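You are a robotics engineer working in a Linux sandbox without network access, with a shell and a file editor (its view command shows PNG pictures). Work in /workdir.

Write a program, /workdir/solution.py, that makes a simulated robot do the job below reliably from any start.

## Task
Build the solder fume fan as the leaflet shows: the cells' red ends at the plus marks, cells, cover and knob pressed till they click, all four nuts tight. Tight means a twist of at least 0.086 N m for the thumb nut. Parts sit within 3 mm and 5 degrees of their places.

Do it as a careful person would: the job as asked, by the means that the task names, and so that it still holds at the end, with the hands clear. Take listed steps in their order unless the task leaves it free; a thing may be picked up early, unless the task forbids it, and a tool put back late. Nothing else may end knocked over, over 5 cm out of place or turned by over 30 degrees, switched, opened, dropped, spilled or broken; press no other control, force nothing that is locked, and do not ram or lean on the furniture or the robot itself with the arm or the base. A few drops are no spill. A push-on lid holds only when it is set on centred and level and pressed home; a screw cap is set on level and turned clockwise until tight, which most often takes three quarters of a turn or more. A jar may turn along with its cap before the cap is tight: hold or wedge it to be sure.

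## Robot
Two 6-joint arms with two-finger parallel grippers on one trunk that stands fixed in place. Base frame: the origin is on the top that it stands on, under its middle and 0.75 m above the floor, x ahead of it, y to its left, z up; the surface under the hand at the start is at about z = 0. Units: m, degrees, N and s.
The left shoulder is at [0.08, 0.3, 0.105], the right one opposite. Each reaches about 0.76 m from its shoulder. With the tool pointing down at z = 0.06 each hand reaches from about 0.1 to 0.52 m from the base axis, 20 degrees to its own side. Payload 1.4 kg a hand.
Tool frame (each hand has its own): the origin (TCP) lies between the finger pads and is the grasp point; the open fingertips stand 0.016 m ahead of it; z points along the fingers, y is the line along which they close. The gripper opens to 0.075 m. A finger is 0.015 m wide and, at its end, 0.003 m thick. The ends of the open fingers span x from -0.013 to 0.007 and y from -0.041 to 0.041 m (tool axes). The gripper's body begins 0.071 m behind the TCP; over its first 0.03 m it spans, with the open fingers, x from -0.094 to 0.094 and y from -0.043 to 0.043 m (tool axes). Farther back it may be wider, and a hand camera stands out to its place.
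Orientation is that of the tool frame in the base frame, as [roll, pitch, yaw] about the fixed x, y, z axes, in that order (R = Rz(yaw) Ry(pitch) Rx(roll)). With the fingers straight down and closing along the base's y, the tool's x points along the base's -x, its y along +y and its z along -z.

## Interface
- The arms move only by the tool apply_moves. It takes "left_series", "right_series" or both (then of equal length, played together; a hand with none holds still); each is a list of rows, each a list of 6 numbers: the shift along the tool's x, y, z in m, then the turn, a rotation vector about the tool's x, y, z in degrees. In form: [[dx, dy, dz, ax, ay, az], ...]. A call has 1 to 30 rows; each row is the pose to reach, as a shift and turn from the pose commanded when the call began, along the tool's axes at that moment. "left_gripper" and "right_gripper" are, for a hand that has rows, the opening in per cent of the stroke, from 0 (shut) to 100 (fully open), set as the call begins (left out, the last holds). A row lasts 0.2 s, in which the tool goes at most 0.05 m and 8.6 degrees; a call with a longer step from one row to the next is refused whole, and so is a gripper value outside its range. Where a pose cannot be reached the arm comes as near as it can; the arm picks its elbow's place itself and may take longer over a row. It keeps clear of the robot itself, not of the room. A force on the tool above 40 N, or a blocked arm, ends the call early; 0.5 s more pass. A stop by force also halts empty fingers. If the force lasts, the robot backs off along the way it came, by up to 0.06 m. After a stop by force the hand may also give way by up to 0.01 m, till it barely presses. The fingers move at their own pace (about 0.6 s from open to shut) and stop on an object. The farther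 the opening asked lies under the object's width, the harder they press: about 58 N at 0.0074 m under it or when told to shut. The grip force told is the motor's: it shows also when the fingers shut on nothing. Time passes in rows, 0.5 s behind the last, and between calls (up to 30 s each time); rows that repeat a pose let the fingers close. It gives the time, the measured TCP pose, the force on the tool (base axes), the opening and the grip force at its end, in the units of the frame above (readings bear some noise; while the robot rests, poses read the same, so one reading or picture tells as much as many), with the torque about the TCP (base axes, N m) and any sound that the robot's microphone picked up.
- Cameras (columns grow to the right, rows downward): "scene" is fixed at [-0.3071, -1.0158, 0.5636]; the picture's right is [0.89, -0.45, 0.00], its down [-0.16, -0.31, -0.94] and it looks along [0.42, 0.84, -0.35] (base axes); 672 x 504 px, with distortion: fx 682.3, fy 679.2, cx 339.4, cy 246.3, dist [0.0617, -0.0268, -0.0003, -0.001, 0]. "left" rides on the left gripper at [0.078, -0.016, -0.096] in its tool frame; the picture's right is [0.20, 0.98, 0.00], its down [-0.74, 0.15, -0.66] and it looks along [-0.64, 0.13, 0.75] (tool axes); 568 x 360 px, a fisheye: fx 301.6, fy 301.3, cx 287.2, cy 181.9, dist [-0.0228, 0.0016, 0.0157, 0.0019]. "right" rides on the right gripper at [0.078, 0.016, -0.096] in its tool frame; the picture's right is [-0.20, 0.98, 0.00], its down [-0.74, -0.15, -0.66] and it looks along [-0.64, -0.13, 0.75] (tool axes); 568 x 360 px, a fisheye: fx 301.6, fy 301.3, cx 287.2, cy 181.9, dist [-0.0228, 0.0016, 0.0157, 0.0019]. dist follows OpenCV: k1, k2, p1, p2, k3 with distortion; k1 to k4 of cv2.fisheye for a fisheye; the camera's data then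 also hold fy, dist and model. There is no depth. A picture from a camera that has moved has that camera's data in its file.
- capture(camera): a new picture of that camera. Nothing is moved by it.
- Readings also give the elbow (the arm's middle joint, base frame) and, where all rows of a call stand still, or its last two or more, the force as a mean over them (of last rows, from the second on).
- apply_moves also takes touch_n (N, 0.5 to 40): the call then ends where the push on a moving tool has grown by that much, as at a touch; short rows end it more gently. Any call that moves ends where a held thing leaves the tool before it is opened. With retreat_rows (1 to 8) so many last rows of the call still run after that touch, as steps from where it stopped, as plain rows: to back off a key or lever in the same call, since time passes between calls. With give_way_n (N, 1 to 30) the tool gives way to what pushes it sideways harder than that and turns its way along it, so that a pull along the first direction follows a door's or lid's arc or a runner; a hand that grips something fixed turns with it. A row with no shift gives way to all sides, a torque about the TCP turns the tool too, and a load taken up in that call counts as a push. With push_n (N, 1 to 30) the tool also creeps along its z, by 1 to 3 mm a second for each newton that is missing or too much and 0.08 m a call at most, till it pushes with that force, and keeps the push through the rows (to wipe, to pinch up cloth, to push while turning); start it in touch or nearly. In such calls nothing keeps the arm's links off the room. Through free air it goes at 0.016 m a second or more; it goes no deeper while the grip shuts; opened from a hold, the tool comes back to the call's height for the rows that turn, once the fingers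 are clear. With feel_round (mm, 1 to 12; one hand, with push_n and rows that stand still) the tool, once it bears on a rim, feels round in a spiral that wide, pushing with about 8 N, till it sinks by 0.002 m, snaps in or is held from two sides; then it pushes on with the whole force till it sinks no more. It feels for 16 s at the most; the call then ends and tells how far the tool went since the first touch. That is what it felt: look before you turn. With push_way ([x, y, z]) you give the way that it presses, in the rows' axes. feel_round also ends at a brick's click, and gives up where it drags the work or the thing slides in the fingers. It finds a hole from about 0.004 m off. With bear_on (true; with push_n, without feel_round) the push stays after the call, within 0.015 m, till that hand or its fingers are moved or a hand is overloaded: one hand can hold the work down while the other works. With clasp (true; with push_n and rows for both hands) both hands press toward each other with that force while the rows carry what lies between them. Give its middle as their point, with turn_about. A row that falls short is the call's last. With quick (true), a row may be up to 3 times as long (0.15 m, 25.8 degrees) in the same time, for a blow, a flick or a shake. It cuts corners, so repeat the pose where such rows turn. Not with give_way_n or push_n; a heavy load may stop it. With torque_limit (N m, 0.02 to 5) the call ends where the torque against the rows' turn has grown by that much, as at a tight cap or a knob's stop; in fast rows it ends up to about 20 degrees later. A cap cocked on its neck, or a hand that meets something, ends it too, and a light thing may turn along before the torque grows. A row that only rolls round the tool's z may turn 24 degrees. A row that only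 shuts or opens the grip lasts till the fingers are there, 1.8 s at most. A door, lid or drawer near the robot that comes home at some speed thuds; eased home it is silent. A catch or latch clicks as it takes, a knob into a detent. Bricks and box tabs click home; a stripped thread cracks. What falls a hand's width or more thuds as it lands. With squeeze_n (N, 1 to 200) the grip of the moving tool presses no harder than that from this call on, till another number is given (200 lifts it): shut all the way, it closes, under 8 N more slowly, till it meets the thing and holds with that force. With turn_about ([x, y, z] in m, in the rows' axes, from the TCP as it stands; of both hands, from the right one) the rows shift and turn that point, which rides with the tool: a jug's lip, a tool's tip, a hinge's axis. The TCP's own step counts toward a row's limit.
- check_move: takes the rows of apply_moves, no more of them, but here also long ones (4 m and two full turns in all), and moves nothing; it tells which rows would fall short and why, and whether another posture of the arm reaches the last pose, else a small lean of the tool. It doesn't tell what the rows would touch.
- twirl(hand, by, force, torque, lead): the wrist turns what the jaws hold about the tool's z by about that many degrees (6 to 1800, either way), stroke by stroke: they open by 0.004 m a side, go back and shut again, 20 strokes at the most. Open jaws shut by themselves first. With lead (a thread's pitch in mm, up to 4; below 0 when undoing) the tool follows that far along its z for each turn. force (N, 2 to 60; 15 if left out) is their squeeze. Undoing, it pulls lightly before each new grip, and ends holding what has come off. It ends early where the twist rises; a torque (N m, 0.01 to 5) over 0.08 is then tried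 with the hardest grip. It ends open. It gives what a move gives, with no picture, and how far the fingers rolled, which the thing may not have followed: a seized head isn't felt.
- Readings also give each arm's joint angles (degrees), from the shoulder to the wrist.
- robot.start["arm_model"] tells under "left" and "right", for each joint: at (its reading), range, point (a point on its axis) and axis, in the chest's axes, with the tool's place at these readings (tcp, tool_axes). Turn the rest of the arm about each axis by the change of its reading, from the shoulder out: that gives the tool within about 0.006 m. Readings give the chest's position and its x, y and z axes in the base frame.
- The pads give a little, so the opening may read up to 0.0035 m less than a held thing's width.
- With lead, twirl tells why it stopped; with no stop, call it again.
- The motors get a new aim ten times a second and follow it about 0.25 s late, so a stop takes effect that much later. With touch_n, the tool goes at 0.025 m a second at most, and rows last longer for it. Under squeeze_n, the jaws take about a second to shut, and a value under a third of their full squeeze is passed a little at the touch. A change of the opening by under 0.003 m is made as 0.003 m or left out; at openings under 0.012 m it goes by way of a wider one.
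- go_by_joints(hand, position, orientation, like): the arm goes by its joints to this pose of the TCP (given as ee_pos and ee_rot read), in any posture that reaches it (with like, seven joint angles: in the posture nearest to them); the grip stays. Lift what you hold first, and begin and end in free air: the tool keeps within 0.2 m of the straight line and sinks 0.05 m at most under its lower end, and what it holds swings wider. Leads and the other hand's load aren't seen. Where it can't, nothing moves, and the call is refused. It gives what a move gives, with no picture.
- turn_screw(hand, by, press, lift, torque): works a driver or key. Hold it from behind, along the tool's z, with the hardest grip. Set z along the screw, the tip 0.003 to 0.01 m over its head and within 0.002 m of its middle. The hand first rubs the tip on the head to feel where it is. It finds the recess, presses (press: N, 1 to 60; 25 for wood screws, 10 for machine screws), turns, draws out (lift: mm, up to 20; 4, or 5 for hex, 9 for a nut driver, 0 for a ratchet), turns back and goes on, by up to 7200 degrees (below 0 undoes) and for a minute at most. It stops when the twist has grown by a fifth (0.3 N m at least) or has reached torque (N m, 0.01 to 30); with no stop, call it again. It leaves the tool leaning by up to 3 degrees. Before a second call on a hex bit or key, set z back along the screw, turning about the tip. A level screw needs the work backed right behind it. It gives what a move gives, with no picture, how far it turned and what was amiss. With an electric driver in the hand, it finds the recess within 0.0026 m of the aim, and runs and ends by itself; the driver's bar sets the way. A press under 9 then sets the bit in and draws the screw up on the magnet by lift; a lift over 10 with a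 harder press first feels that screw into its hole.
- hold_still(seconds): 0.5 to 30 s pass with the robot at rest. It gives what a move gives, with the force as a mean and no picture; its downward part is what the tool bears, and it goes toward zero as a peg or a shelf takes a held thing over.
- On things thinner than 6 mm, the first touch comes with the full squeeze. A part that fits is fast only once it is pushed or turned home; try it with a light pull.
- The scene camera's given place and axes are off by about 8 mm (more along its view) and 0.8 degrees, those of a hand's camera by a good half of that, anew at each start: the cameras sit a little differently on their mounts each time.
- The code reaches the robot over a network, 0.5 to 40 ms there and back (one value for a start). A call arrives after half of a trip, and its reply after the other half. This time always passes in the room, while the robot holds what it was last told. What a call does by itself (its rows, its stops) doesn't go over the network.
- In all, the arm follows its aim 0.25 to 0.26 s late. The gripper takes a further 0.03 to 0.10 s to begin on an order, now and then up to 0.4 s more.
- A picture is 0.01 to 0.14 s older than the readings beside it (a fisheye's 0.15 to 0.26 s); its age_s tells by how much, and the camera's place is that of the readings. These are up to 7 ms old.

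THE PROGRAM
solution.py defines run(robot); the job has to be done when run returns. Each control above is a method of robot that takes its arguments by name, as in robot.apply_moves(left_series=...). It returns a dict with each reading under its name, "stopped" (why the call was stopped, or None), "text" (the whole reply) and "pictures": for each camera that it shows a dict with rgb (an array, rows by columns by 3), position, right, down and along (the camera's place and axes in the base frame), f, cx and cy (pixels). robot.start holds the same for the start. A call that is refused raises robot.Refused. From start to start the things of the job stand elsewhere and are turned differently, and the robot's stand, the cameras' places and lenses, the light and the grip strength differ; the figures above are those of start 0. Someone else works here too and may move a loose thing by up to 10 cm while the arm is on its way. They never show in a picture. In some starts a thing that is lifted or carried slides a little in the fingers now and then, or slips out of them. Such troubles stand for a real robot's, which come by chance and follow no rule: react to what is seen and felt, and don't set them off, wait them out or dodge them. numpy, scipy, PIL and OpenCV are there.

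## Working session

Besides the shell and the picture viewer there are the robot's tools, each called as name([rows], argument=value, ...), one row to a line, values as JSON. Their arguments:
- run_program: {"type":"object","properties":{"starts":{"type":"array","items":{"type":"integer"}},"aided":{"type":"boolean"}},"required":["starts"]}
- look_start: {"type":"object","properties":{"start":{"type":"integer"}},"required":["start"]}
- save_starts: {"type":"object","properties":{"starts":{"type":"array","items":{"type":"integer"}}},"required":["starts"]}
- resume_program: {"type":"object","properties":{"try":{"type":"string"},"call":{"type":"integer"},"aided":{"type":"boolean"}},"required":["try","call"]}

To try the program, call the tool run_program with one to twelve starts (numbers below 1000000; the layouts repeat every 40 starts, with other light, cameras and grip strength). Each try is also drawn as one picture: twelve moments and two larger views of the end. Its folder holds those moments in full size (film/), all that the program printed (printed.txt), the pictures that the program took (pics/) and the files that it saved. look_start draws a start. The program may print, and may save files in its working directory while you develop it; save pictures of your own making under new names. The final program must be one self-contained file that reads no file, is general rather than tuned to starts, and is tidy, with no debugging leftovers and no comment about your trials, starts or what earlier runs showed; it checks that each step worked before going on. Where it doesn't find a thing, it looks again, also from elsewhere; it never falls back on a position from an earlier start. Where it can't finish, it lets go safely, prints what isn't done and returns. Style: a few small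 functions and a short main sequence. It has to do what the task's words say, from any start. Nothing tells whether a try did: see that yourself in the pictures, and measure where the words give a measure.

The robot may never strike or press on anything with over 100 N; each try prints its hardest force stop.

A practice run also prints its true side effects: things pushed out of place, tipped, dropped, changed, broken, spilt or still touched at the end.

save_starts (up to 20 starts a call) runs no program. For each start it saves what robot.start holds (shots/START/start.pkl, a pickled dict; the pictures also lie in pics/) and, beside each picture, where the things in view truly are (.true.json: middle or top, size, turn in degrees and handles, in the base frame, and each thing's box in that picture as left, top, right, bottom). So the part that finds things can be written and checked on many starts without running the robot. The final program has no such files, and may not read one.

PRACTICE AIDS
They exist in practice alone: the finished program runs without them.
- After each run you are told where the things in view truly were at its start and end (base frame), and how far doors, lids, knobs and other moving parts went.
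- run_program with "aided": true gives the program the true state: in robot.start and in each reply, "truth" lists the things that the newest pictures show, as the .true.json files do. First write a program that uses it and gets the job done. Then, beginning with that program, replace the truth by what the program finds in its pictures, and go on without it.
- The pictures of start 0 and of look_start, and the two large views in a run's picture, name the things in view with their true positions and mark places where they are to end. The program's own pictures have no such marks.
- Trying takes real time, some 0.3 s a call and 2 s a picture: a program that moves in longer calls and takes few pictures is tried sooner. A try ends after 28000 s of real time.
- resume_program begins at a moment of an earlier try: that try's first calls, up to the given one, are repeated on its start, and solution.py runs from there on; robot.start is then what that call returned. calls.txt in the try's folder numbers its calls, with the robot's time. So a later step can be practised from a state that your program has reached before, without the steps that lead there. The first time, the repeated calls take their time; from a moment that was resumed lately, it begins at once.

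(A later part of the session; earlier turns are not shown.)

View /workdir/tmp/a.png

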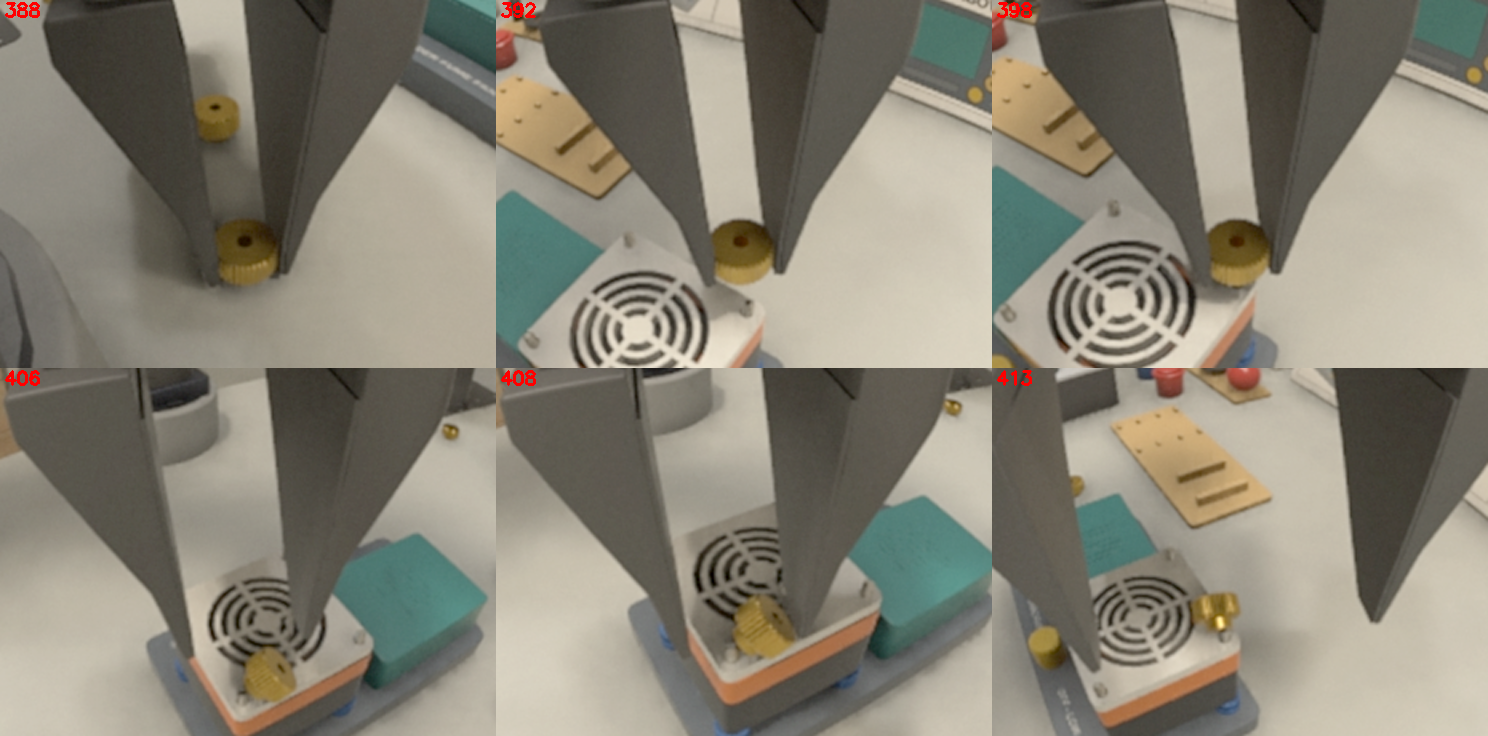

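```bash
cd /workdir; wc -l src/*; cat src/a_geom.py src/e_arm.py
```

```text
  157 src/a_geom.py
  154 src/b_shapes.py
  130 src/c_view.py
  217 src/d_belief.py
  132 src/e_arm.py
   88 src/f_find.py
  286 src/g_bench.py
  152 src/h_plan.py
  398 src/i_job.py
 1714 total
"""Builds the solder fume fan with two soft arms and their hand cameras.

The readings of the arms are degrees off, so each picture is matched with shape
models of the fingers and the parts. One Kalman filter keeps the errors of both
arms and the places of all parts, and every move is made in true coordinates.
Lengths are in metres and angles in degrees; the shape models are in millimetres.
"""
import contextlib
import copy
import functools
import itertools

import cv2
import numpy as np
from scipy.linalg import block_diag
from scipy.spatial import ConvexHull
from scipy.spatial.transform import Rotation

MM = 1e-3
UP = np.array([0.0, 0.0, 1.0])


class Setback(Exception):
    """A step did not work; it may be tried again, at a cost in patience."""
    cost = 1


class OutOfReach(Setback):
    """A hand did not get to a pose."""
    cost = 0.5


class Fruitless(Setback):
    """A long effort, like a search of the whole table, came to nothing."""
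    cost = 4


# ---------------------------------------------------------------- poses

def turn(axis, degrees):
    """Rotation about the x, y or z axis (0, 1, 2)."""
    c, s = np.cos(np.radians(degrees)), np.sin(np.radians(degrees))
    i, j = (axis + 1) % 3, (axis + 2) % 3
    R = np.eye(3)
    R[i, i], R[i, j], R[j, i], R[j, j] = c, -s, s, c
    return R


def pose(place=(0, 0, 0), R=np.eye(3)):
    T = np.eye(4)
    T[:3, :3], T[:3, 3] = R, place
    return T


def flat_pose(place, yaw=0.0):
    return pose(place, turn(2, yaw))


def yaw_of(T):
    return np.degrees(np.arctan2(T[1, 0], T[0, 0]))


def tilt_of(T):
    return np.degrees(np.arccos(np.clip(T[2, 2], -1, 1)))


def inverse(T):
    return pose(-T[:3, 3] @ T[:3, :3], T[:3, :3].T)


def act(T, points):
    return points @ T[:3, :3].T + T[:3, 3]


def nudged(T, twist):
    """T shifted by twist[:3] and turned about its own origin by twist[3:] (radians)."""
    return pose(T[:3, 3] + twist[:3], cv2.Rodrigues(np.array(twist[3:], float))[0] @ T[:3, :3])


def twist_between(A, B):
    """The twist that nudges A to B."""
    return np.r_[B[:3, 3] - A[:3, 3], Rotation.from_matrix(B[:3, :3] @ A[:3, :3].T).as_rotvec()]


def raised(T, height):
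    return pose(T[:3, 3] + height * UP, T[:3, :3])


def backed(T, height):
    """A tool pose drawn back along the fingers till it is so much higher."""
    return pose(T[:3, 3] + height / T[2, 2] * T[:3, 2], T[:3, :3])


def crept(T, height):
    """Like backed, but the lowest part of the way lies flat, to get under an overhang."""
    return pose(2 * min(height, 0.011) * np.cross(UP, T[:3, 1])) @ backed(T, height)


def spread(*sigmas):
    """Variances of a twist from its deviations: three in mm, three in degrees."""
    return np.r_[np.array(sigmas[:3]) * MM, np.radians(sigmas[3:])] ** 2


def pointing_down(place, heading, lean=0.0):
    """Tool pose whose camera looks toward the heading; the fingers lean that way too."""
    return pose(place, turn(2, heading) @ turn(1, 180 - lean))


# ---------------------------------------------------------------- arm geometry
# Both arms use the same six angles here: pan, shoulder, elbow, wrist, side tilt, roll.

LOWEST = np.array([-140, -88, 32, -88, -88, -118.0])
HIGHEST = np.array([140, 118, 175, 88, 88, 118.0])
UPPER_ARM, FOREARM, WRIST = 0.264, np.array([0.245, 0, 0.06]), 0.074
WRIST_TO_TCP = np.array([0.044, 0, 0.1663])
FLIP = np.diag([-1.0, 1.0, -1.0])


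def arm_chain(q):
    """Places and axes of the joints, and the tool pose, from the top of the arm's pillar."""
    R = turn(2, q[0])
    places, axes = [np.zeros(3), R[:, 0] * 0.02], [UP, R[:, 1]]
    for angle, link in ((q[1], UPPER_ARM * UP), (q[2] - 90, FOREARM), (q[3] - 90, -WRIST * UP)):
        R = R @ turn(1, angle)
        places.append(places[-1] + R @ link)
        axes.append(R[:, 1])
    axes[-1] = R[:, 0]
    R = R @ turn(0, q[4]) @ turn(2, q[5]) @ FLIP
    return np.array(places + places[-1:]), np.array(axes + [-R[:, 2]]), pose(places[-1] + R @ WRIST_TO_TCP, R)


def arm_angles(T):
    """Joint angles for a tool pose, seen from the top of the pillar; nan if it is too far."""
    w = T[:3, 3] - T[:3, :3] @ WRIST_TO_TCP
    pan = np.degrees(np.arctan2(w[1], w[0]))
    M = turn(2, -pan) @ T[:3, :3]
    lean = np.arctan2(M[0, 2], -M[2, 2])
    r, h = np.hypot(w[0], w[1]) - 0.02 - WRIST * np.sin(lean), w[2] + WRIST * np.cos(lean)
    a, b, d = UPPER_ARM, np.linalg.norm(FOREARM), np.hypot(r, h)
    if not abs(a - b) < d < a + b:
        return np.full(6, np.nan)
    shoulder = np.degrees(np.arctan2(r, h) - np.arccos((a * a + d * d - b * b) / (2 * a * d)))
    elbow = 180 + np.degrees(np.arctan2(FOREARM[2], FOREARM[0]) - np.arccos((a * a + b * b - d * d) / (2 * a * b)))
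    M = turn(1, np.degrees(lean)) @ M
    side = np.degrees(np.arcsin(np.clip(M[1, 2], -1, 1)))
    return np.array([pan, shoulder, elbow, 180 - np.degrees(lean) - shoulder - elbow, side,
                     yaw_of(turn(0, -side) @ M @ FLIP)])


def gravity_torques(q):
    places, axes, tool = arm_chain(q)
    centres = np.r_[(places[1:4] + places[2:5]) / 2, [places[4], places[4] + 0.07 * tool[:3, 2]]]
    weights = 9.81 * np.array([1.2, 0.9, 0.45, 0.4, 0.7])
    levers = np.array([weights[j - 1:] @ (centres[j - 1:] - places[j]) for j in range(1, 5)])
    return levers[:, 0] * axes[1:5, 1] - levers[:, 1] * axes[1:5, 0]


# ---------------------------------------------------------------- moving an arm

TRAVEL_HEIGHT = 0.135
ROW_SHIFT, ROW_TURN = 0.035, 7.5
STIFFNESS = np.array([80, 80, 80, 9, 9, 9])  # of the joints, N m per radian


def read_pose(reply, side):
    return pose(reply[side + '_ee_pos'], Rotation.from_euler('xyz', reply[side + '_ee_rot'], degrees=True).as_matrix())


def eased_steps(length):
    """Shares of a way that is so many full rows long, with a soft start and end."""
    n = int(np.ceil(length + 2 * min(1, length + 0.01)))
    speed = np.minimum(np.minimum(np.arange(n) + 1, n - np.arange(n)), 3)
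    shares = np.cumsum(speed) / speed.sum()
    return shares if speed.max() / speed.sum() * length <= 1.05 else eased_steps(length + 0.5)


def rows_apart(A, B, shift=ROW_SHIFT):
    twist = twist_between(A, B)
    return max(np.linalg.norm(twist[:3]) / shift, np.degrees(np.linalg.norm(twist[3:])) / ROW_TURN)


class Arm:
    """Moves a hand to true poses."""

    def __init__(self, robot, side, belief):
        self.robot, self.side, self.sign = robot, side, 1 if side == 'left' else -1
        self.pillar = pose((0.06, 0.3 * self.sign, 0.105))
        mount = Rotation.from_euler('xyz', (-41.04, 0, 90 - 11.7 * self.sign), degrees=True).as_matrix()
        self.tool = Tool(belief, self.pillar[:3, 3], pose((0.0782, -0.0163 * self.sign, -0.0958), mount))
        self.sounds, self.parked, self.was_stopped = '', False, False
        self.take_readings(robot.start)
        self.aim = self.tool.q

    def take_readings(self, reply):
        q = arm_angles(inverse(self.pillar) @ read_pose(reply, self.side))
        self.tool.arrive(q, np.clip(self.tool.play + (q[0] - self.tool.q[0]) / 0.12, -1, 1), reply[self.side + '_finger_gap'])
        self.squeeze = reply[self.side + '_grasp_force']
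        self.sounds += str(reply.get('heard') or '')

    def send(self, aims, gap=None, **options):
        """Plays one set of joint aims a row. Tells whether a torque limit ended it."""
        self.parked = False
        if gap is not None:
            options[self.side + '_gripper'] = float(np.clip(gap / 0.075 * 100, 0, 100))
        for first in range(0, len(aims), 30):
            start, rows, rolled = inverse(arm_chain(self.aim)[-1]), [], np.zeros(3)
            for aim in aims[first:first + 30]:
                twist = twist_between(np.eye(4), start @ arm_chain(aim)[-1])
                if twist[3:] @ rolled < -2:
                    twist[3:] *= 1 - 2 * np.pi / np.linalg.norm(twist[3:])
                rolled = twist[3:]
                rows.append([*map(float, twist[:3]), *map(float, np.degrees(rolled))])
            try:
                reply = self.robot.apply_moves(**{self.side + '_series': rows}, **options)
            except self.robot.Refused as refusal:
                raise Setback(f'a move was refused ({refusal})') from None
            self.take_readings(reply)
            ended = reply['stopped'] or next((key for key in reply if 'reach' in key), None)
            self.aim = self.tool.q if ended else aim
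            self.was_stopped |= bool(ended)
            if ended and 'torque_limit' in options and 'torque' in ended:
                return True
            if ended:
                raise (Setback if reply['stopped'] else OutOfReach)(f'the {self.side} hand was stopped ({ended})')
        return False

    def eased(self, T):
        """T, or the nearest pose that the arm reaches by leaning the hand outward and sinking."""
        out = np.degrees(np.arctan2(*(T - self.pillar)[1::-1, 3]))
        for k in range(40):
            E = pose(T[:3, 3] - max(k - 12, 0) * 3 * MM * UP, turn(2, out) @ turn(1, -2 * min(k, 12)) @ turn(2, -out) @ T[:3, :3])
            if self.tool.room(self.tool.angles_for(E)) > 1.5:
                return E
        raise OutOfReach('a pose is out of reach')

    def glide(self, *poses, shift=ROW_SHIFT, rest=2, **options):
        """Goes along straight lines through some poses."""
        path, start = [], self.tool.pose_at(self.aim)
        for T in poses:
            twist = twist_between(start, T)
            path += [self.tool.angles_for(nudged(start, twist * share)) for share in eased_steps(rows_apart(start, T, shift))]
            start = T
        if np.isnan(path).any():
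            raise OutOfReach('a pose is out of reach')
        self.send(list(np.clip(path + path[-1:] * rest, LOWEST + 0.3, HIGHEST - 0.3)), **options)

    def swing(self, stations, **options):
        """Goes through joint space, by way of some sets of readings."""
        fine = joint_path([self.aim] + list(stations))
        poses = [arm_chain(q)[-1] for q in fine]
        way = np.cumsum([0] + [rows_apart(A, B) + 1e-6 for A, B in zip(poses, poses[1:])])
        path = list(np.array([np.interp(eased_steps(way[-1]) * way[-1], way, column) for column in fine.T]).T)
        self.send(path + path[-1:] * 2, **options)

    def settle(self):
        """In free air: takes a lasting distance between hand and aim, as a stop may leave it, out of the aim."""
        if self.was_stopped and rows_apart(arm_chain(self.aim)[-1], arm_chain(self.tool.q)[-1], 0.015) > 0.2:
            self.aim = self.tool.q
        self.was_stopped = False

    def lag(self):
        """The twist by which the hand trails its aim."""
        return twist_between(self.tool.T, self.tool.pose_at(self.aim))

    def bear_down(self, T, point, force):
        """Aims so that the soft joints keep the pose T while the hand presses down on a point of its frame."""
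        q = self.tool.angles_for(T)
        places, axes, tool = arm_chain(q)
        aim = q - np.degrees(force * np.cross(axes, act(tool, point) - places)[:, 2] / STIFFNESS)
        self.swing([np.clip(aim, LOWEST + 0.3, HIGHEST - 0.3)])

    def grip(self, gap, rows=4):
        """Moves the fingers. A soft part that rebounds from them ends a call early, so it is repeated."""
        aims = [self.aim] * rows
        for _ in range(3):
            with contextlib.suppress(Setback):
                return self.send(aims, gap)

    def clasps(self):
        return self.squeeze > 2 and self.tool.gap > 3 * MM

    def view(self):
        return View(self.robot.capture(camera=self.side)['pictures'][self.side], self.tool)


def joint_path(corners):
    return np.concatenate([corners[:1]] + [np.linspace(a, b, 12)[1:] for a, b in zip(corners, corners[1:])])
```

```bash
cd /workdir; cat src/g_bench.py
```

```text
# ---------------------------------------------------------------- the bench

KIT = {'cover': 1, 'fan': 1, 'frame': 1, 'guard': 1, 'cell': 2, 'filter': 1, 'nut': 4, 'knob': 1, 'spacer': 4}
LEVELS = {'guard': (13, 0), 'cell': (14, 9)}  # heights of a part's origin on the tray and on the table
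LOOKOUTS = [  # x, y toward the arm's side, z, heading toward the other side, lean
    (.30, .30, .14, 0, 0), (.34, .16, .14, 20, 5), (.28, .04, .135, 10, 10), (.17, .15, .15, -15, 0),
    (.18, .20, .16, 75, 0), (.14, .12, .14, 120, 0), (.30, .10, .135, 130, 0), (.29, .32, .15, 105, 0)]
FAR_LOOKOUTS = [(-.09, .17, .125, -85, 12), (-.09, .31, .14, -70, 0)]  # behind bulky things; x counts from the leaflets
FULLY_OPEN, FAINT = 0.075, 0.42
LEAST_OUTLINE = 2.0  # edge samples times distance: about half of the smallest part's outline
MAP_CELL = 3 * MM


def lookouts(arm, table, swivel=0.0, origin=0.0):
    return [pointing_down((origin + x, arm.sign * y, z), arm.sign * (swivel - heading), lean) for x, y, z, heading, lean in table]


class Bench:
    """The arms, the parts and what is known of them."""

    def __init__(self, robot):
        self.belief = Belief()
        self.arms = [Arm(robot, side, self.belief) for side in ('left', 'right')]
        self.base, self.trunk, self.sighting = Thing(self.belief, 'base'), Thing(self.belief, 'trunk'), Frame(self.belief)
        self.things = [self.base, self.trunk] + [Thing(self.belief, kind) for kind, count in KIT.items() for _ in range(count)]
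        self.case = Thing(self.belief, 'case')
        self.first_doubts = np.diag(self.belief.P).copy()
        self.view, self.blocked = None, []
        self.clutter, self.seen = np.zeros((2, *field_grid(MAP_CELL, 0).shape[:2]))
        self.far = FIELD[1, 0]  # the leaflets lean back from somewhere beyond this x

    def known(self):
        return [thing for thing in (*self.things, self.case)
                if thing.known and (not isinstance(thing.parent, Thing) or thing.parent.known)]

    def held(self, arm):
        return next((thing for thing in self.known() if thing.parent is arm.tool), None)

    def aloft(self, arm, T, gap):
        """The pose at travelling height from which a hand goes down to T."""
        return arm.eased(Obstacles([self.trunk]).way_up(arm, T, gap)[1](T, max(TRAVEL_HEIGHT - T[2, 3], 0)))

    def routes(self, arm, T, gap):
        """Ways over to T at travelling height, those first that keep clear of the robot's own body."""
        trunk, tight = Obstacles([self.trunk]), []
        ends = self.aloft(arm, arm.tool.T, gap), self.aloft(arm, T, gap)
        for least_x, least_y in ((-1, -1), (0.14, -1), (-1, 0.16), (0.2, -1), (0.25, -1)):
            out = [pose((max(E[0, 3], least_x), arm.sign * max(arm.sign * E[1, 3], least_y), E[2, 3]), E[:3, :3]) for E in ends]
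            route = np.clip([arm.tool.angles_for(E) for E in (*out, ends[1])], LOWEST + 1, HIGHEST - 1)
            if not np.isnan(route).any():
                room = np.array([trunk.clearances(arm, arm.tool.pose_at(q), gap).min() for q in joint_path([arm.aim, *route])])
                if room.min() > 0.012:
                    yield route
                else:
                    tight.append((np.exp(-room / (3 * MM)).max() + 0.01 * len(tight), route))
        yield from (route for _, route in sorted(tight, key=lambda option: option[0]))

    def travel(self, arm, T, gap=None):
        """Rises, swings over and comes down to T. The fingers move only once the hand is up."""
        widest = round(max(arm.tool.gap, gap or 0), 2)
        with contextlib.suppress(OutOfReach):
            if (above := self.aloft(arm, arm.tool.T, widest))[2, 3] > arm.tool.T[2, 3] + 5 * MM:
                arm.glide(above, rest=0)
        for route in itertools.islice(self.routes(arm, T, widest), 3):
            with contextlib.suppress(OutOfReach):
                arm.swing([*route, arm.tool.angles_for(T)], gap=gap)
                return arm.settle()
        raise OutOfReach('no way leads to a pose')

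    def park(self, arm):
        if not arm.parked:
            self.travel(arm, arm.eased(pointing_down((0.28, 0.37 * arm.sign, 0.16), 15 * arm.sign, 5)))
            arm.parked = True

    def bring(self, arm, T, gap=None):
        """Takes a hand to T, or as near as it gets, with the other arm out of the way."""
        self.park(self.arms[arm is self.arms[0]])
        self.travel(arm, arm.eased(T), gap)

    def observe(self, view, wanted, **options):
        return observe(self.belief, view, self.known(), wanted, **options)

    def look(self, arm):
        """Takes a picture and learns from all that shows in it."""
        self.view = arm.view()
        self.observe(self.view, self.known(), least=FAINT)
        self.map_clutter(self.view)

    def map_clutter(self, view):
        """Adds a picture to the map of how little each place looks like bare table, known things apart."""
        grid, eye = field_grid(MAP_CELL, 0), view.T[:3, 3]
        shades, weight = view.shades_at(grid)
        shown, covered = weight > 0.05, np.zeros(weight.shape, np.uint8)
        rays = (grid[shown] - eye) / np.linalg.norm(grid[shown] - eye, axis=1, keepdims=True)
        covered[shown] = cast([piece for thing in self.known() for piece in thing.pieces() if not piece[0].painted], eye, rays)[1] >= 0
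        weight = weight * shown * (1 - cv2.dilate(covered, np.ones((3, 3))))
        self.seen += weight
        self.clutter += weight * (1 - likeness(shades, 'table') - self.clutter) / (self.seen + 0.03)

    def sight(self, arm, doubts):
        """Looks at things that may have strayed by the given variances, or by more. Gives those that don't show."""
        for thing, variances in doubts.items():
            thing.loosen(variances)
        self.look(arm)
        scores = {thing: self.showing(thing) for thing in doubts}
        for thing, widening in itertools.product(doubts, (10, 60)):
            if scores[thing] < 0.6:
                before = self.belief.saved()
                thing.loosen(doubts[thing] * widening)
                self.observe(self.view, self.family(thing), least=FAINT)
                if self.showing(thing) > max(scores[thing] + 0.12, 0.5):
                    scores[thing] = self.showing(thing)
                else:
                    self.belief.x, self.belief.P = before
        return [thing for thing in doubts if scores[thing] <= FAINT]

    def family(self, thing):
        return [other for other in self.known() if thing in (other, other.parent)]

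    def showing(self, thing):
        """The share of a thing's edges, or of a large part on it, that the last picture showed."""
        return max(share for other, (share, size) in self.view.scores.items()
                   if other is thing or size > 40 and getattr(other, 'parent', None) is thing)

    def fit_mount(self, views):
        """Finds how the camera sits on the hand from the fingers, which stay sharp in the mean picture."""
        mean = copy.copy(views[0])
        mean.rgb = np.mean([view.rgb for view in views], axis=0)
        for widest in (40, 25, 12):
            fit_view(self.belief, mean, [], [], widest)
        for view in views:
            self.observe(view, [], widest=4)

    def fit_base(self, views):
        """Finds the base in the pictures of an arm whose errors are not yet known."""
        belief, base, was_known = self.belief, self.base, self.base.known
        sightings = sorted([(*candidates('base', [view], 1, 0)[0], view) for view in views], key=lambda s: -s[0])
        for _, T, view in sightings:
            before = belief.saved()
            if not was_known:
                base.put(None, T, lying(50, 30))
            now = view.tool.q, view.tool.play, view.tool.gap
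            view.tool.arrive(*view.readings)
            self.sighting.put(view.tool.camera, inverse(view.T) @ T, np.zeros(6))
            J, miss = base.jacobian() - self.sighting.jacobian(), twist_between(base.T, self.sighting.T)
            step, belief.P = belief.weigh(J, 1 / spread(5, 5, 1e3, 1e3, 1e3, 4), miss)
            belief.x += step
            found = self.observe(view, [base], least=0.7)
            view.tool.arrive(*now)
            if found and view.scores[base][1] > 100:
                return [self.observe(other, [base], least=0.65) for _, _, other in sightings]
            belief.x, belief.P, base.known = *before, was_known
        raise Setback('the base was not found')

    def adopt(self, thing, T, views, parent=None, shift=2.5, least=0.55):
        """Checks a place where a thing may lie against the pictures that show it best."""
        before = *self.belief.saved(), thing.parent, thing.anchor
        thing.put(parent, T, lying(shift, 5, 1.5 if thing.kind in LEVELS else 0.15))
        weights = np.array([view.shades_at(thing.T[None, None, :3, 3])[1].item() for view in views])
        best = [views[k] for k in np.argsort(-weights)[:3] if weights[k] > max(0.25 * weights.max(), 0.05)]
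        agreeing = [view for view in best if thing in self.observe(view, self.family(thing), least=least)]
        plainly = any(view.scores[thing][1] * np.linalg.norm((view.T - thing.T)[:3, 3]) > LEAST_OUTLINE for view in agreeing)
        if 2 * len(agreeing) > len(best) and plainly and not thing.mistaken(agreeing[0]):
            return True
        self.belief.x, self.belief.P, thing.parent, thing.anchor, thing.known = *before, False
        return False

    def vacant(self, T):
        """Whether a part can lie at this place: short of the leaflets, not behind a pillar and not inside another thing."""
        x, y = (T - self.trunk.T)[:2, 3]
        return T[0, 3] < self.far + 0.04 and (x > 0.095 or abs(y) < 0.2) and all(
            solid.distance(act(inverse(place), T[None, :3, 3] + 2 * MM * UP)).min() > 3 * MM
            for thing in self.known() for solid, place in thing.pieces())

    def leads(self, thing, views):
        """The free places in these pictures that look most like a thing. The base is told by its cover once that is on."""
        if thing is self.base:
            mark = next((other for other in self.things if other.kind == 'cover' and other.parent is thing), thing)
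            offset = inverse(mark.T) @ thing.T
            return [T @ flat_pose((0, 0, 0), yaw) @ offset for _, T in candidates(mark.kind, views, 3, -offset[2, 3] / MM) for yaw in (0, 180)
                    if T[0, 3] < self.far]
        found = [c for level in LEVELS.get(thing.kind, (0,)) for c in candidates(thing.kind, views, 24, level)]
        return [T for score, T in sorted(found, key=lambda c: -c[0]) if score > 0.16 and self.vacant(T)][:6]

    def seek(self, thing, views):
        """Looks in these pictures for a thing whose place is not known."""
        if thing is self.trunk:
            guesses = sorted(itertools.product(np.arange(-2, 3) * 0.012, repeat=2), key=np.linalg.norm)
            return any(self.adopt(thing, pose((*guess, 0)), views, shift=6, least=0.7) for guess in guesses)
        return any(self.adopt(thing, T, views) for T in self.leads(thing, views))

    def take_stock(self, views):
        """Calibrates both arms and finds the parts, from pictures of the whole table."""
        for arm in self.arms:
            own = [view for view in views if view.tool is arm.tool]
            self.fit_mount(own)
            self.fit_base(own)
        for _ in range(2):
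            for thing in self.things:
                if not thing.known:
                    self.seek(thing, views)
            for view in views:
                self.observe(view, self.known())
            self.belief.P = np.diag(self.first_doubts)
            for thing in self.known():
                thing.put(None, flat_pose(thing.T[:3, 3] * (1, 1, thing.kind in LEVELS), yaw_of(thing.T)),
                          lying(10, 5 * (thing is not self.trunk), 1.5 if thing.kind in LEVELS else 0.15))
            for view in views:
                self.observe(view, self.known(), widest=4)
        if not self.trunk.known:
            self.trunk.put(None, pose(), np.zeros(6))
        self.far = max(act(T, solid.points)[:, 0].max() for thing in self.known() for solid, T in thing.pieces())
        score, T = candidates('case', views, 1, 0)[0]
        if score > 0.33:
            self.case.put(None, T, np.zeros(6))
        for view in views:
            self.map_clutter(view)

    def footprints(self, things):
        """A map of where these things stand."""
        covered = np.zeros(field_grid(MAP_CELL, 0).shape[:2], np.uint8)
        for solid, T in [piece for thing in things for piece in thing.pieces()]:
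            outline = cv2.convexHull(np.round((act(T, solid.points)[:, :2] - FIELD[0]) / MAP_CELL).astype(np.int32)[:, ::-1].copy())
            cv2.fillConvexPoly(covered, outline, 1)
        return covered > 0

    def survey(self):
        """Pictures of the whole table."""
        views = []
        for arm in self.arms:
            for T in lookouts(arm, LOOKOUTS):
                self.travel(arm, arm.eased(T))
                views.append(arm.view())
            self.park(arm)
        return views

    def look_from(self, arm, T):
        self.bring(arm, T, None if self.held(arm) else FULLY_OPEN)
        self.look(arm)
        return self.view

    def look_down(self, thing, place, heading):
        """A picture from steeply over a place, toward that heading if an arm can."""
        planner = Planner(self, thing)
        stations = [(arm, backed(pointing_down((*place, 0), heading + swivel, lean) @ pose((0.03, 0, 0)), 0.125),
                     abs(swivel) / 120 + lean / 15)
                    for arm in self.arms for swivel in range(-180, 180, 30) for lean in (0, 15, 30)]
        arm, T, _ = min(stations, key=lambda s: planner.cost(s[0], s[1], FULLY_OPEN, 0) + s[2])
        return self.look_from(arm, T)

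    def inspect(self, thing, parent, anchor, heading):
        """Tells whether a thing is at a place or near by. The height of one that may lie on the tray takes a second view."""
        place = (parent.T @ anchor if parent else anchor)[:2, 3]
        views = [self.look_down(thing, place, heading + side) for side in ((0, 180) if thing.kind in LEVELS else (0,))]
        guesses = [(parent, anchor)] + [(None, T) for T in self.leads(thing, views) if np.linalg.norm(T[:2, 3] - place) < 0.11]
        return any(self.adopt(thing, T, views, parent, 3 + 3 * (thing is self.base), 0.65 - 0.05 * len(views)) for parent, T in guesses)

    def follow(self, thing, T, view):
        """Checks a lead from above. A part that is hard to find may lie under something and show only from the side."""
        ray, elusive = (T - view.T)[:3, 3], thing.searches > 1 or not thing.anchor[:2, 3].any()
        if (self.inspect(thing, None, T, np.degrees(np.arctan2(ray[1], ray[0])))
                or elusive and np.linalg.norm(ray) < 0.35 and self.adopt(thing, T, [view], None, 3, 0.62)):
            thing.peephole = view.T[:3, 3] if elusive else None
        return thing.known

    def find(self, thing):
        """Looks for a thing where it was thought to be, then from ever farther around, and closely at all that looks like it."""
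        thing.known, thing.searches, thing.peephole = False, thing.searches + 1, None
        last, checked = thing.T[:3, 3], []
        stations = [(arm, T) for arm in self.arms for table, origin in ((LOOKOUTS, 0), (FAR_LOOKOUTS, self.far))
                    for T in lookouts(arm, table, 12 * np.sin(thing.searches), origin)]
        stations.sort(key=lambda s: np.linalg.norm(s[1][:2, 3] - 0.08 * s[1][:2, 0] - last[:2]) + 0.1 * s[0].parked)
        with contextlib.suppress(OutOfReach):
            if last.any() and self.inspect(thing, thing.parent, thing.local, 70 * thing.searches):
                return
        for arm, station in stations:
            with contextlib.suppress(OutOfReach):
                view = self.look_from(arm, station)
                for T in self.leads(thing, [view])[:2]:
                    if all(np.linalg.norm(T[:3, 3] - other) > 0.025 for other in checked):
                        checked.append(T[:3, 3])
                        if self.follow(thing, T, view):
                            return
        raise Fruitless(f'the {thing.kind} was not found')
```

```bash
cd /workdir; cat src/i_job.py
```

```text
# ---------------------------------------------------------------- taking and leaving parts

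class Step:
    """A kind of part, its seat on the base, and how high over the seat it first touches."""

    def __init__(self, kind, at, height, entry):
        self.kind, self.seat, self.entry = kind, pose(np.r_[at, height] * MM), entry * MM
        self.floor = (height + (entry if kind == 'filter' else 0) + 2.5) * MM  # the fingers stay over this
        self.part, self.clicked, self.done = None, False, False


SOFT_GRIPS = {'spacer': 0.0092, 'filter': 0.036}  # openings that hold these without squashing them
REGRIP_COST = 2.5


def sliding(arm):
    """The covariance for a held part, which may slide down between the pads or turn there."""
    down = np.r_[arm.tool.T[2, :3] * 1.5 * MM, 0, 0, 0]
    return np.diag(spread(0.25, 0.1, 0.25, 0.1, 1.5, 0.1)) + np.outer(down, down)


def holds(arm, kind):
    return arm.clasps() and -3.6 < arm.tool.gap / MM - GRIPS[kind][0] < 0.4 + 4 * abs(arm.tool.T[2, 1])


def head_room(kind):
    """How far a hand must rise from its grip till the fingertips are over the part."""
    return max(solid.points[:, 2].max() for solid in SOLIDS[kind]) - GRIPS[kind][1] * MM + 4 * MM


def snug_gap(kind):
    return (GRIPS[kind][0] + 5) * MM


def require(bench, arm, doubts):
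    """Looks at some things. One that doesn't show, and isn't felt in the hand, has to be found again."""
    for thing in bench.sight(arm, doubts):
        if thing.parent is not arm.tool or not holds(arm, thing.kind):
            thing.known = thing.parent is arm.tool
            raise Setback(f'the {thing.kind} is not where it should be')


def seat_ratings(bench, thing, step):
    return Planner(bench, thing, step.floor).ratings(bench.base.T @ step.seat, snug_gap(step.kind), step.entry + 8 * MM)


def choose_grip(bench, parts, step):
    """The part, arm and grip that serve a step best, and the least cost that any grip has at the seat."""
    seats = seat_ratings(bench, parts[0], step)
    ideal = min(cost for cost, _ in seats.values())
    options = [(cost + min(seats[key][0], ideal + REGRIP_COST + 0.5), thing, key[0], G) for thing in parts
               for key, (cost, G) in Planner(bench, thing).ratings(thing.T, open_gap(step.kind), head_room(step.kind)).items()]
    cost, thing, arm, G = min(options, key=lambda option: option[0])
    if cost == np.inf:
        raise Setback(f'the {step.kind} or its seat is out of reach')
    return thing, arm, G, ideal


def approach(bench, arm, thing, G):
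    """Brings the open fingers down round a part. They leave the height of its top only once they are in line with it."""
    kind, exposed, trim = thing.kind, thing.peephole is None, np.array([0, 0, -MM, 0, 0, 0])
    height, over = head_room(kind), Obstacles([bench.trunk]).way_up(arm, thing.T @ G, open_gap(kind))[1] if exposed else crept
    bench.bring(arm, over(thing.T @ G, height + 0.026), open_gap(kind))
    require(bench, arm, {thing: pushed(1.5, 1)})
    for ease in np.linspace(0, 1, 8):
        with contextlib.suppress(OutOfReach):
            arm.glide(nudged(over(thing.T @ G, height), trim), shift=0.012)
        trim = np.clip(trim + 0.6 * (arm.lag() * (1, 1, 1, 0, 0, 0) - trim), -8 * MM, 8 * MM)
        require(bench, arm, {thing: pushed(0.7, 0.5)} if exposed else {})
        miss = twist_between(arm.tool.T, thing.T @ G)
        across, above = abs(miss[:3] @ arm.tool.T[:3, 1]) / MM, -miss[2] / MM
        along = np.sqrt(max(miss[:2] @ miss[:2] / MM ** 2 - across ** 2, 0))
        if not height and across < 1.5 + ease and along < 1.3 + 2.5 * ease and -1.2 - ease < above < 2.2:
            return
        if height and above > height / MM + 9:
            break
        height = 0 if across < (1.5 if height else 3) + ease and (height or above < 6) else head_room(kind)
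    raise Setback(f'the fingers did not get down round the {kind}')


def shut_on(arm, kind):
    """Grips a part. A spacer that resists more than it should is askew or has its hole squashed, and is taken anew."""
    for attempt in range(5):
        arm.grip(SOFT_GRIPS.get(kind, 0), rows=5)
        if kind != 'spacer' or arm.squeeze < 14.5 + 1.5 * attempt:
            return holds(arm, kind)
        arm.grip(snug_gap(kind))
    return False


def pick(bench, arm, thing, G):
    """Grips a part and lifts it a little. The fingers square and centre it as they shut."""
    bench.blocked.append(thing.T @ G)
    approach(bench, arm, thing, G)
    if not shut_on(arm, thing.kind):
        raise Setback(f'the fingers did not get hold of the {thing.kind}')
    place = thing.parent, thing.local
    H = inverse(arm.tool.T) @ thing.T
    if SYMMETRY[thing.kind]:
        k = np.abs(H[1, :3]).argmax()
        H[:3, :3] = Rotation.align_vectors([(0, 1, 0)], [H[:3, k] * np.sign(H[1, k])])[0].as_matrix() @ H[:3, :3]
    H[1, 3] = -H[1, 2] * 6 * MM
    thing.put(arm.tool, H, spread(0.5, 0.25, 0.4, 0.4, 1, 0.4))
    if bench.sight(arm, {thing: spread(0.7, 0.1, 0.1, 0.1, 1.5, 0.1)}) and thing.kind == 'spacer' and thing.peephole is None:
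        thing.put(*place, lying(2, 0))
        raise Setback('the spacer does not show between the fingers')
    with contextlib.suppress(OutOfReach):
        arm.glide(arm.eased(raised(arm.tool.T, 0.012) if thing.peephole is None else crept(arm.tool.T, 0.02)), rest=1)
    thing.searches, thing.peephole = 0, None
    if not holds(arm, thing.kind):
        raise Setback(f'the {thing.kind} has slipped')
    bench.blocked.pop()


def let_go(arm, thing, parent, place, variances):
    """Opens the fingers a little and draws them straight up, clear of the rods."""
    arm.grip(snug_gap(thing.kind))
    thing.put(parent, place, variances)
    arm.glide(arm.eased(raised(arm.tool.T, max(0.095 - arm.tool.T[2, 3], 0.02))))


def put_aside(bench, arm, thing, step):
    """Sets a held part down on the bare table, turned so that a good grip for its seat can be had."""
    kind, planner, options = thing.kind, Planner(bench, thing), []
    seats = seat_ratings(bench, thing, step)
    for spot, yaw in itertools.product(planner.spots(thing), range(0, SYMMETRY[kind] or 1, 30)):
        place = flat_pose(spot, yaw)
        onward = min(cost + seats[key][0] for key, (cost, _) in planner.ratings(place, open_gap(kind), head_room(kind)).items())
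        options += [(min(onward, 50) + planner.cost(arm, place @ S @ inverse(thing.local), snug_gap(kind), 0.02), place @ S)
                    for S in symmetric_turns(kind)]
    place = min(options, key=lambda option: option[0])[1]
    bench.bring(arm, raised(place @ inverse(thing.local), 0.02))
    bench.sight(arm, {thing: sliding(arm)})
    arm.glide(arm.eased(raised(place @ inverse(thing.local), -3 * MM)), shift=0.008)
    let_go(arm, thing, None, flat_pose((*thing.T[:2, 3], place[2, 3]), yaw_of(thing.T)), lying(1.5, 3))


# ---------------------------------------------------------------- fitting parts

CLICKING = ('cell', 'cover', 'knob')
ENTERED = {'nut': 1.1, 'filter': 1.8}  # mm; a thread, or the fingers on the frame's rim, let these sink only a little


class Fitting:
    """Guides a held part onto its seat."""

    def __init__(self, bench, arm, step, ideal):
        self.bench, self.arm, self.step, self.thing, self.trim = bench, arm, step, step.part, np.zeros(6)
        self.dither = pose()
        planner, grip = Planner(bench, self.thing, step.floor), inverse(self.thing.local)
        cost, self.seat = min(((planner.cost(arm, bench.base.T @ step.seat @ S @ grip, snug_gap(step.kind), step.entry + 8 * MM),
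                                step.seat @ S) for S in symmetric_turns(step.kind)), key=lambda option: option[0])
        if cost > ideal + REGRIP_COST or abs(grip[2, 1]) > 0.1:
            raise Setback(f'the {step.kind} needs another grip')
        arm.sounds = ''

    def hand(self):
        """The hand's pose with the part on its seat."""
        return self.bench.base.T @ self.seat @ self.dither @ inverse(self.thing.local)

    def height(self):
        return self.thing.T[2, 3] - (self.bench.base.T @ self.seat)[2, 3]

    def move(self, *heights, shift=0.005):
        self.arm.glide(*(nudged(raised(self.hand(), height), self.trim) for height in heights), shift=shift)
        if not holds(self.arm, self.step.kind):
            raise Setback(f'the {self.step.kind} has slipped')

    def enter(self):
        """Hovers over the seat, lines the part up by sight and lowers it till it has gone in, trying ever farther around."""
        bench, arm, thing, entry = self.bench, self.arm, self.thing, self.step.entry
        guided, doubts, touches = thing.kind in ('cell', 'cover'), {bench.base: pushed(0.5, 0.3)}, 0
        bench.bring(arm, raised(self.hand(), entry + 0.02))
        require(bench, arm, {thing: sliding(arm), bench.base: pushed(1, 0.5)})
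        for attempt in range(16):
            self.move(entry + 8 * MM, entry + MM)
            require(bench, arm, doubts)
            miss = twist_between(arm.tool.T, self.hand()) * (1, 1, 0, 0, 0, bool(SYMMETRY[thing.kind]))
            self.trim += 0.55 * miss
            if np.linalg.norm(miss * (1, 1, 1, 1, 1, 0.035)) < (1.3 if guided else 0.7 + 0.05 * attempt) * MM:
                self.move(entry - 7 * MM)
                if guided or self.height() < entry - ENTERED.get(thing.kind, 2.5) * MM:
                    return
                if thing.kind != 'filter':  # the touch may have shifted it; the filter shows too badly here to tell
                    doubts[thing] = sliding(arm) / 4
                touches += 1
                self.dither = pose(turn(2, 137.5 * touches)[:, 0] * 0.45 * np.sqrt(touches) * MM)
        raise Setback(f'the {thing.kind} did not go in')

    def press_home(self):
        """Lowers the part onto its seat, and presses one that clicks till it does."""
        kind, entry = self.step.kind, self.step.entry
        for height in np.linspace(entry - 7 * MM, -4 * MM, int(entry / 0.025) + 2)[1:]:
            self.move(height, shift=0.006)
        forces = [7, 12, 17, 22, 27, 32] if kind in CLICKING else [5, 9, 13]
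        while not self.clicked() and (kind in CLICKING or self.height() > 2.5 * MM):
            if not forces:
                raise Setback(f'the {kind} did not go home')
            self.arm.bear_down(nudged(self.hand(), self.trim), self.thing.local[:3, 3], forces.pop(0))
        self.move(self.height() - 2 * MM, shift=0.008)

    def clicked(self):
        return 'snap' in self.arm.sounds

    def lower(self):
        """The filter drops into its pocket, a nut gets its first turn, and all else is taken right down."""
        if self.thing.kind == 'filter':
            self.move(6 * MM)
        elif self.thing.kind == 'nut':
            G = flat_pose((0, 0, 0), yaw_of(self.bench.base.T @ self.seat)) @ inverse(self.thing.local)
            Wrench(self.bench, self.arm, self.step, G).stroke()
        else:
            self.press_home()

    def finish(self):
        """Brings the part home, lets go and looks at it. Only a part that cannot be fast yet is ever lifted off again."""
        bench, thing, doubt = self.bench, self.thing, spread(0.5, 0.5, 1, 1, 1, 1)
        try:
            self.lower()
        except Setback:
            if self.arm.clasps() and not self.clicked() and thing.kind != 'nut':
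                raise
        self.step.clicked = self.clicked()
        if thing.kind == 'nut':
            return let_go(self.arm, thing, bench.base, raised(self.seat, FREE_THREAD), np.zeros(6))
        let_go(self.arm, thing, bench.base, self.seat, doubt)
        require(bench, self.arm, {bench.base: pushed(1, 0.5)} | ({} if self.step.clicked else {thing: doubt}))


def seated(bench, step):
    """Whether a step's part has clicked, is on its thread, or has been seen on its seat."""
    if step.kind in CLICKING:
        return step.clicked
    if not (step.part and step.part.known and step.part.parent is bench.base):
        return False
    T, period = inverse(step.seat) @ step.part.local, SYMMETRY[step.kind] or 1e-3
    misses = np.array([np.linalg.norm(T[:2, 3]) / (2.8 * MM), T[2, 3] / (2.5 * MM), tilt_of(T) / 4.5,
                       ((yaw_of(T) + period / 2) % period - period / 2) / 4.5])
    return step.kind == 'nut' or abs(misses).max() < (3 if step.kind == 'filter' else 1)  # black on black shows badly


# ---------------------------------------------------------------- tightening nuts

TIGHT = 0.14  # N m, with a margin over the 0.086 asked for
PITCH, FREE_THREAD, WRENCH_GAP = 0.7 * MM, 4 * MM, 29 * MM


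class Wrench:
    """Turns a nut on its rod, stroke by stroke, with the whole hand going round the rod."""

    def __init__(self, bench, arm, step, G):
        self.bench, self.arm, self.step, self.G, self.angle = bench, arm, step, G, 0.0

    def hand(self, angle, press=0.0):
        rod = self.bench.base.T @ self.step.seat
        return flat_pose((*rod[:2, 3], self.step.part.T[2, 3] - press), angle) @ self.G

    def height(self):
        return self.step.part.T[2, 3] - (self.bench.base.T @ self.step.seat)[2, 3]

    def limit(self, way):
        """The angle at which a turn clockwise (-1) or back (1) runs out of room."""
        trunk = Obstacles([self.bench.trunk])
        for angle in self.angle + way * np.arange(0, 300, 5):
            T = self.hand(angle + 5 * way)
            if self.arm.tool.room(self.arm.tool.angles_for(T)) < 3 or trunk.clearances(self.arm, T, WRENCH_GAP).min() < 5 * MM:
                break
        return angle

    def sweep(self, way, pace, press=0.0, wait=0, **options):
        """Turns as far as there is room, by pace degrees a row. Tells whether the torque limit ended it."""
        end = self.limit(way)
        angles = np.r_[[self.angle] * wait, self.angle + (end - self.angle) * eased_steps(abs(end - self.angle) / pace), end, end]
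        stopped = self.arm.send([self.arm.tool.angles_for(self.hand(angle, press)) for angle in angles], quick=True, **options)
        self.angle = (yaw_of(self.arm.tool.T @ inverse(self.G)) - end + 30) % 360 + end - 30 if stopped else end
        return stopped

    def stroke(self):
        """One turn clockwise, slower near the seat. Gives the angle turned, and whether the nut's twist ended it."""
        start = self.angle
        stopped = self.sweep(-1, 15 if self.height() > 0.8 * MM else 10, 2.5 * MM, torque_limit=TIGHT)
        return start - self.angle, stopped


def widest_wrench(bench, step):
    """The arm, wound back round a nut, that can make the longest strokes."""
    options = []
    for arm, heading in itertools.product(bench.arms, range(0, 360, 60)):
        wrench = Wrench(bench, arm, step, raised(grip_pose('nut', heading, 0), MM))
        wrench.angle = end = wrench.limit(-1)
        wrench.angle = wrench.limit(1)
        options.append((wrench.angle - end - 25 * arm.parked, wrench))
    return max(options, key=lambda option: option[0])[1]


def tighten(bench, step):
    """Screws a nut down till it resists with enough twist right at the start of a stroke."""
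    wrench, nut, turned = widest_wrench(bench, step), step.part, 0
    arm, drift = wrench.arm, {bench.base: pushed(1, 1)}
    bench.bring(arm, raised(wrench.hand(wrench.angle), 0.03), WRENCH_GAP)
    require(bench, arm, drift)
    arm.glide(wrench.hand(wrench.angle), shift=0.01)
    while turned < 1.7 * 360 * FREE_THREAD / PITCH:
        require(bench, arm, drift)
        arm.send([arm.tool.angles_for(wrench.hand(wrench.angle))] * 4, gap=0)
        if not holds(arm, 'nut'):
            nut.known = False
            raise Setback('a nut is not on its rod')
        angle, stopped = wrench.stroke()
        turned += max(angle, 60)
        nut.put(bench.base, raised(step.seat, max(wrench.height() - PITCH * angle / 360, 0) * (not stopped)), np.zeros(6))
        if stopped and angle < 50:
            arm.grip(WRENCH_GAP)
            return arm.glide(arm.eased(raised(arm.tool.T, 0.025)))
        wrench.sweep(1, 20, wait=3, gap=WRENCH_GAP)
    raise Fruitless('a nut does not come tight')


# ---------------------------------------------------------------- the job

def leaflet():
    return ([Step('cell', HOLDER + bay, 27, 12) for bay in BAYS] + [Step('cover', HOLDER, 16, 20), Step('knob', SHAFT, 18, 9.6)]
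            + [Step('spacer', STACK + hole, 16, 57) for hole in HOLES]
            + [Step('fan', STACK, 25, 48), Step('frame', STACK, 50, 23), Step('filter', STACK, 52, 10), Step('guard', STACK, 62, 11)]
            + [Step('nut', STACK + hole, 67.4, 5.6) for hole in HOLES])


def empty_hands(bench, step):
    """Lets go of what has not been lifted, puts a held part aside, or notes that it has been dropped."""
    for arm in bench.arms:
        if arm.clasps() and not bench.held(arm):
            arm.grip(arm.tool.gap + 8 * MM)
    if not bench.base.known:
        bench.find(bench.base)
    for arm in bench.arms:
        thing = bench.held(arm)
        if thing and arm.clasps():
            put_aside(bench, arm, thing, step)
        elif thing:
            thing.put(None, flat_pose(thing.T[:3, 3] * (1, 1, 0)), np.zeros(6))
            thing.known = False


def mount(bench, step, parts):
    """Fetches the handiest of some parts, or the one that sits badly, and puts it on its seat."""
    step.part, arm, G, ideal = choose_grip(bench, [thing for thing in parts if thing.parent] or parts, step)
    pick(bench, arm, step.part, G)
    fitting = Fitting(bench, arm, step, ideal)
    fitting.enter()
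    fitting.finish()


def try_step(bench, step, parts):
    empty_hands(bench, step)
    for thing in sorted(parts, key=lambda thing: thing is not step.part):
        if not thing.known and (thing is step.part or not any(other.known for other in parts)):
            with contextlib.suppress(Fruitless):
                bench.find(thing)
    parts = [thing for thing in parts if thing.known]
    if not parts:
        raise Fruitless(f'no {step.kind} was found')
    if not seated(bench, step):
        mount(bench, step, parts)
    if not seated(bench, step):
        raise Setback(f'the {step.kind} is not on its seat')
    if step.kind == 'nut':
        tighten(bench, step)


def carry_out(bench, step, steps):
    """Does a step, trying again after setbacks."""
    step.done, patience = False, 12
    parts = [thing for thing in bench.things if thing.kind == step.kind and not any(s.done and s.part is thing for s in steps)]
    while patience > 0:
        try:
            try_step(bench, step, parts)
            step.done = True
            return
        except Setback as setback:
            print(f'Setback: {setback}.')
            patience -= setback.cost
    empty_hands(bench, step)
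    raise Setback(f'the {step.kind} could not be fitted')


def run(robot):
    bench, steps = Bench(robot), leaflet()
    try:
        bench.take_stock(bench.survey())
        for step in steps + steps[-4:]:  # the nuts are tried a second time once all are on
            carry_out(bench, step, steps)
    except Setback as setback:
        print(f'Giving up: {setback}.')
    for arm in bench.arms:
        with contextlib.suppress(Setback):
            bench.park(arm)
    undone = [step.kind for step in steps if not step.done]
    print('Not done: ' + ', '.join(undone) + '.' if undone else 'The fume fan is built.')
```

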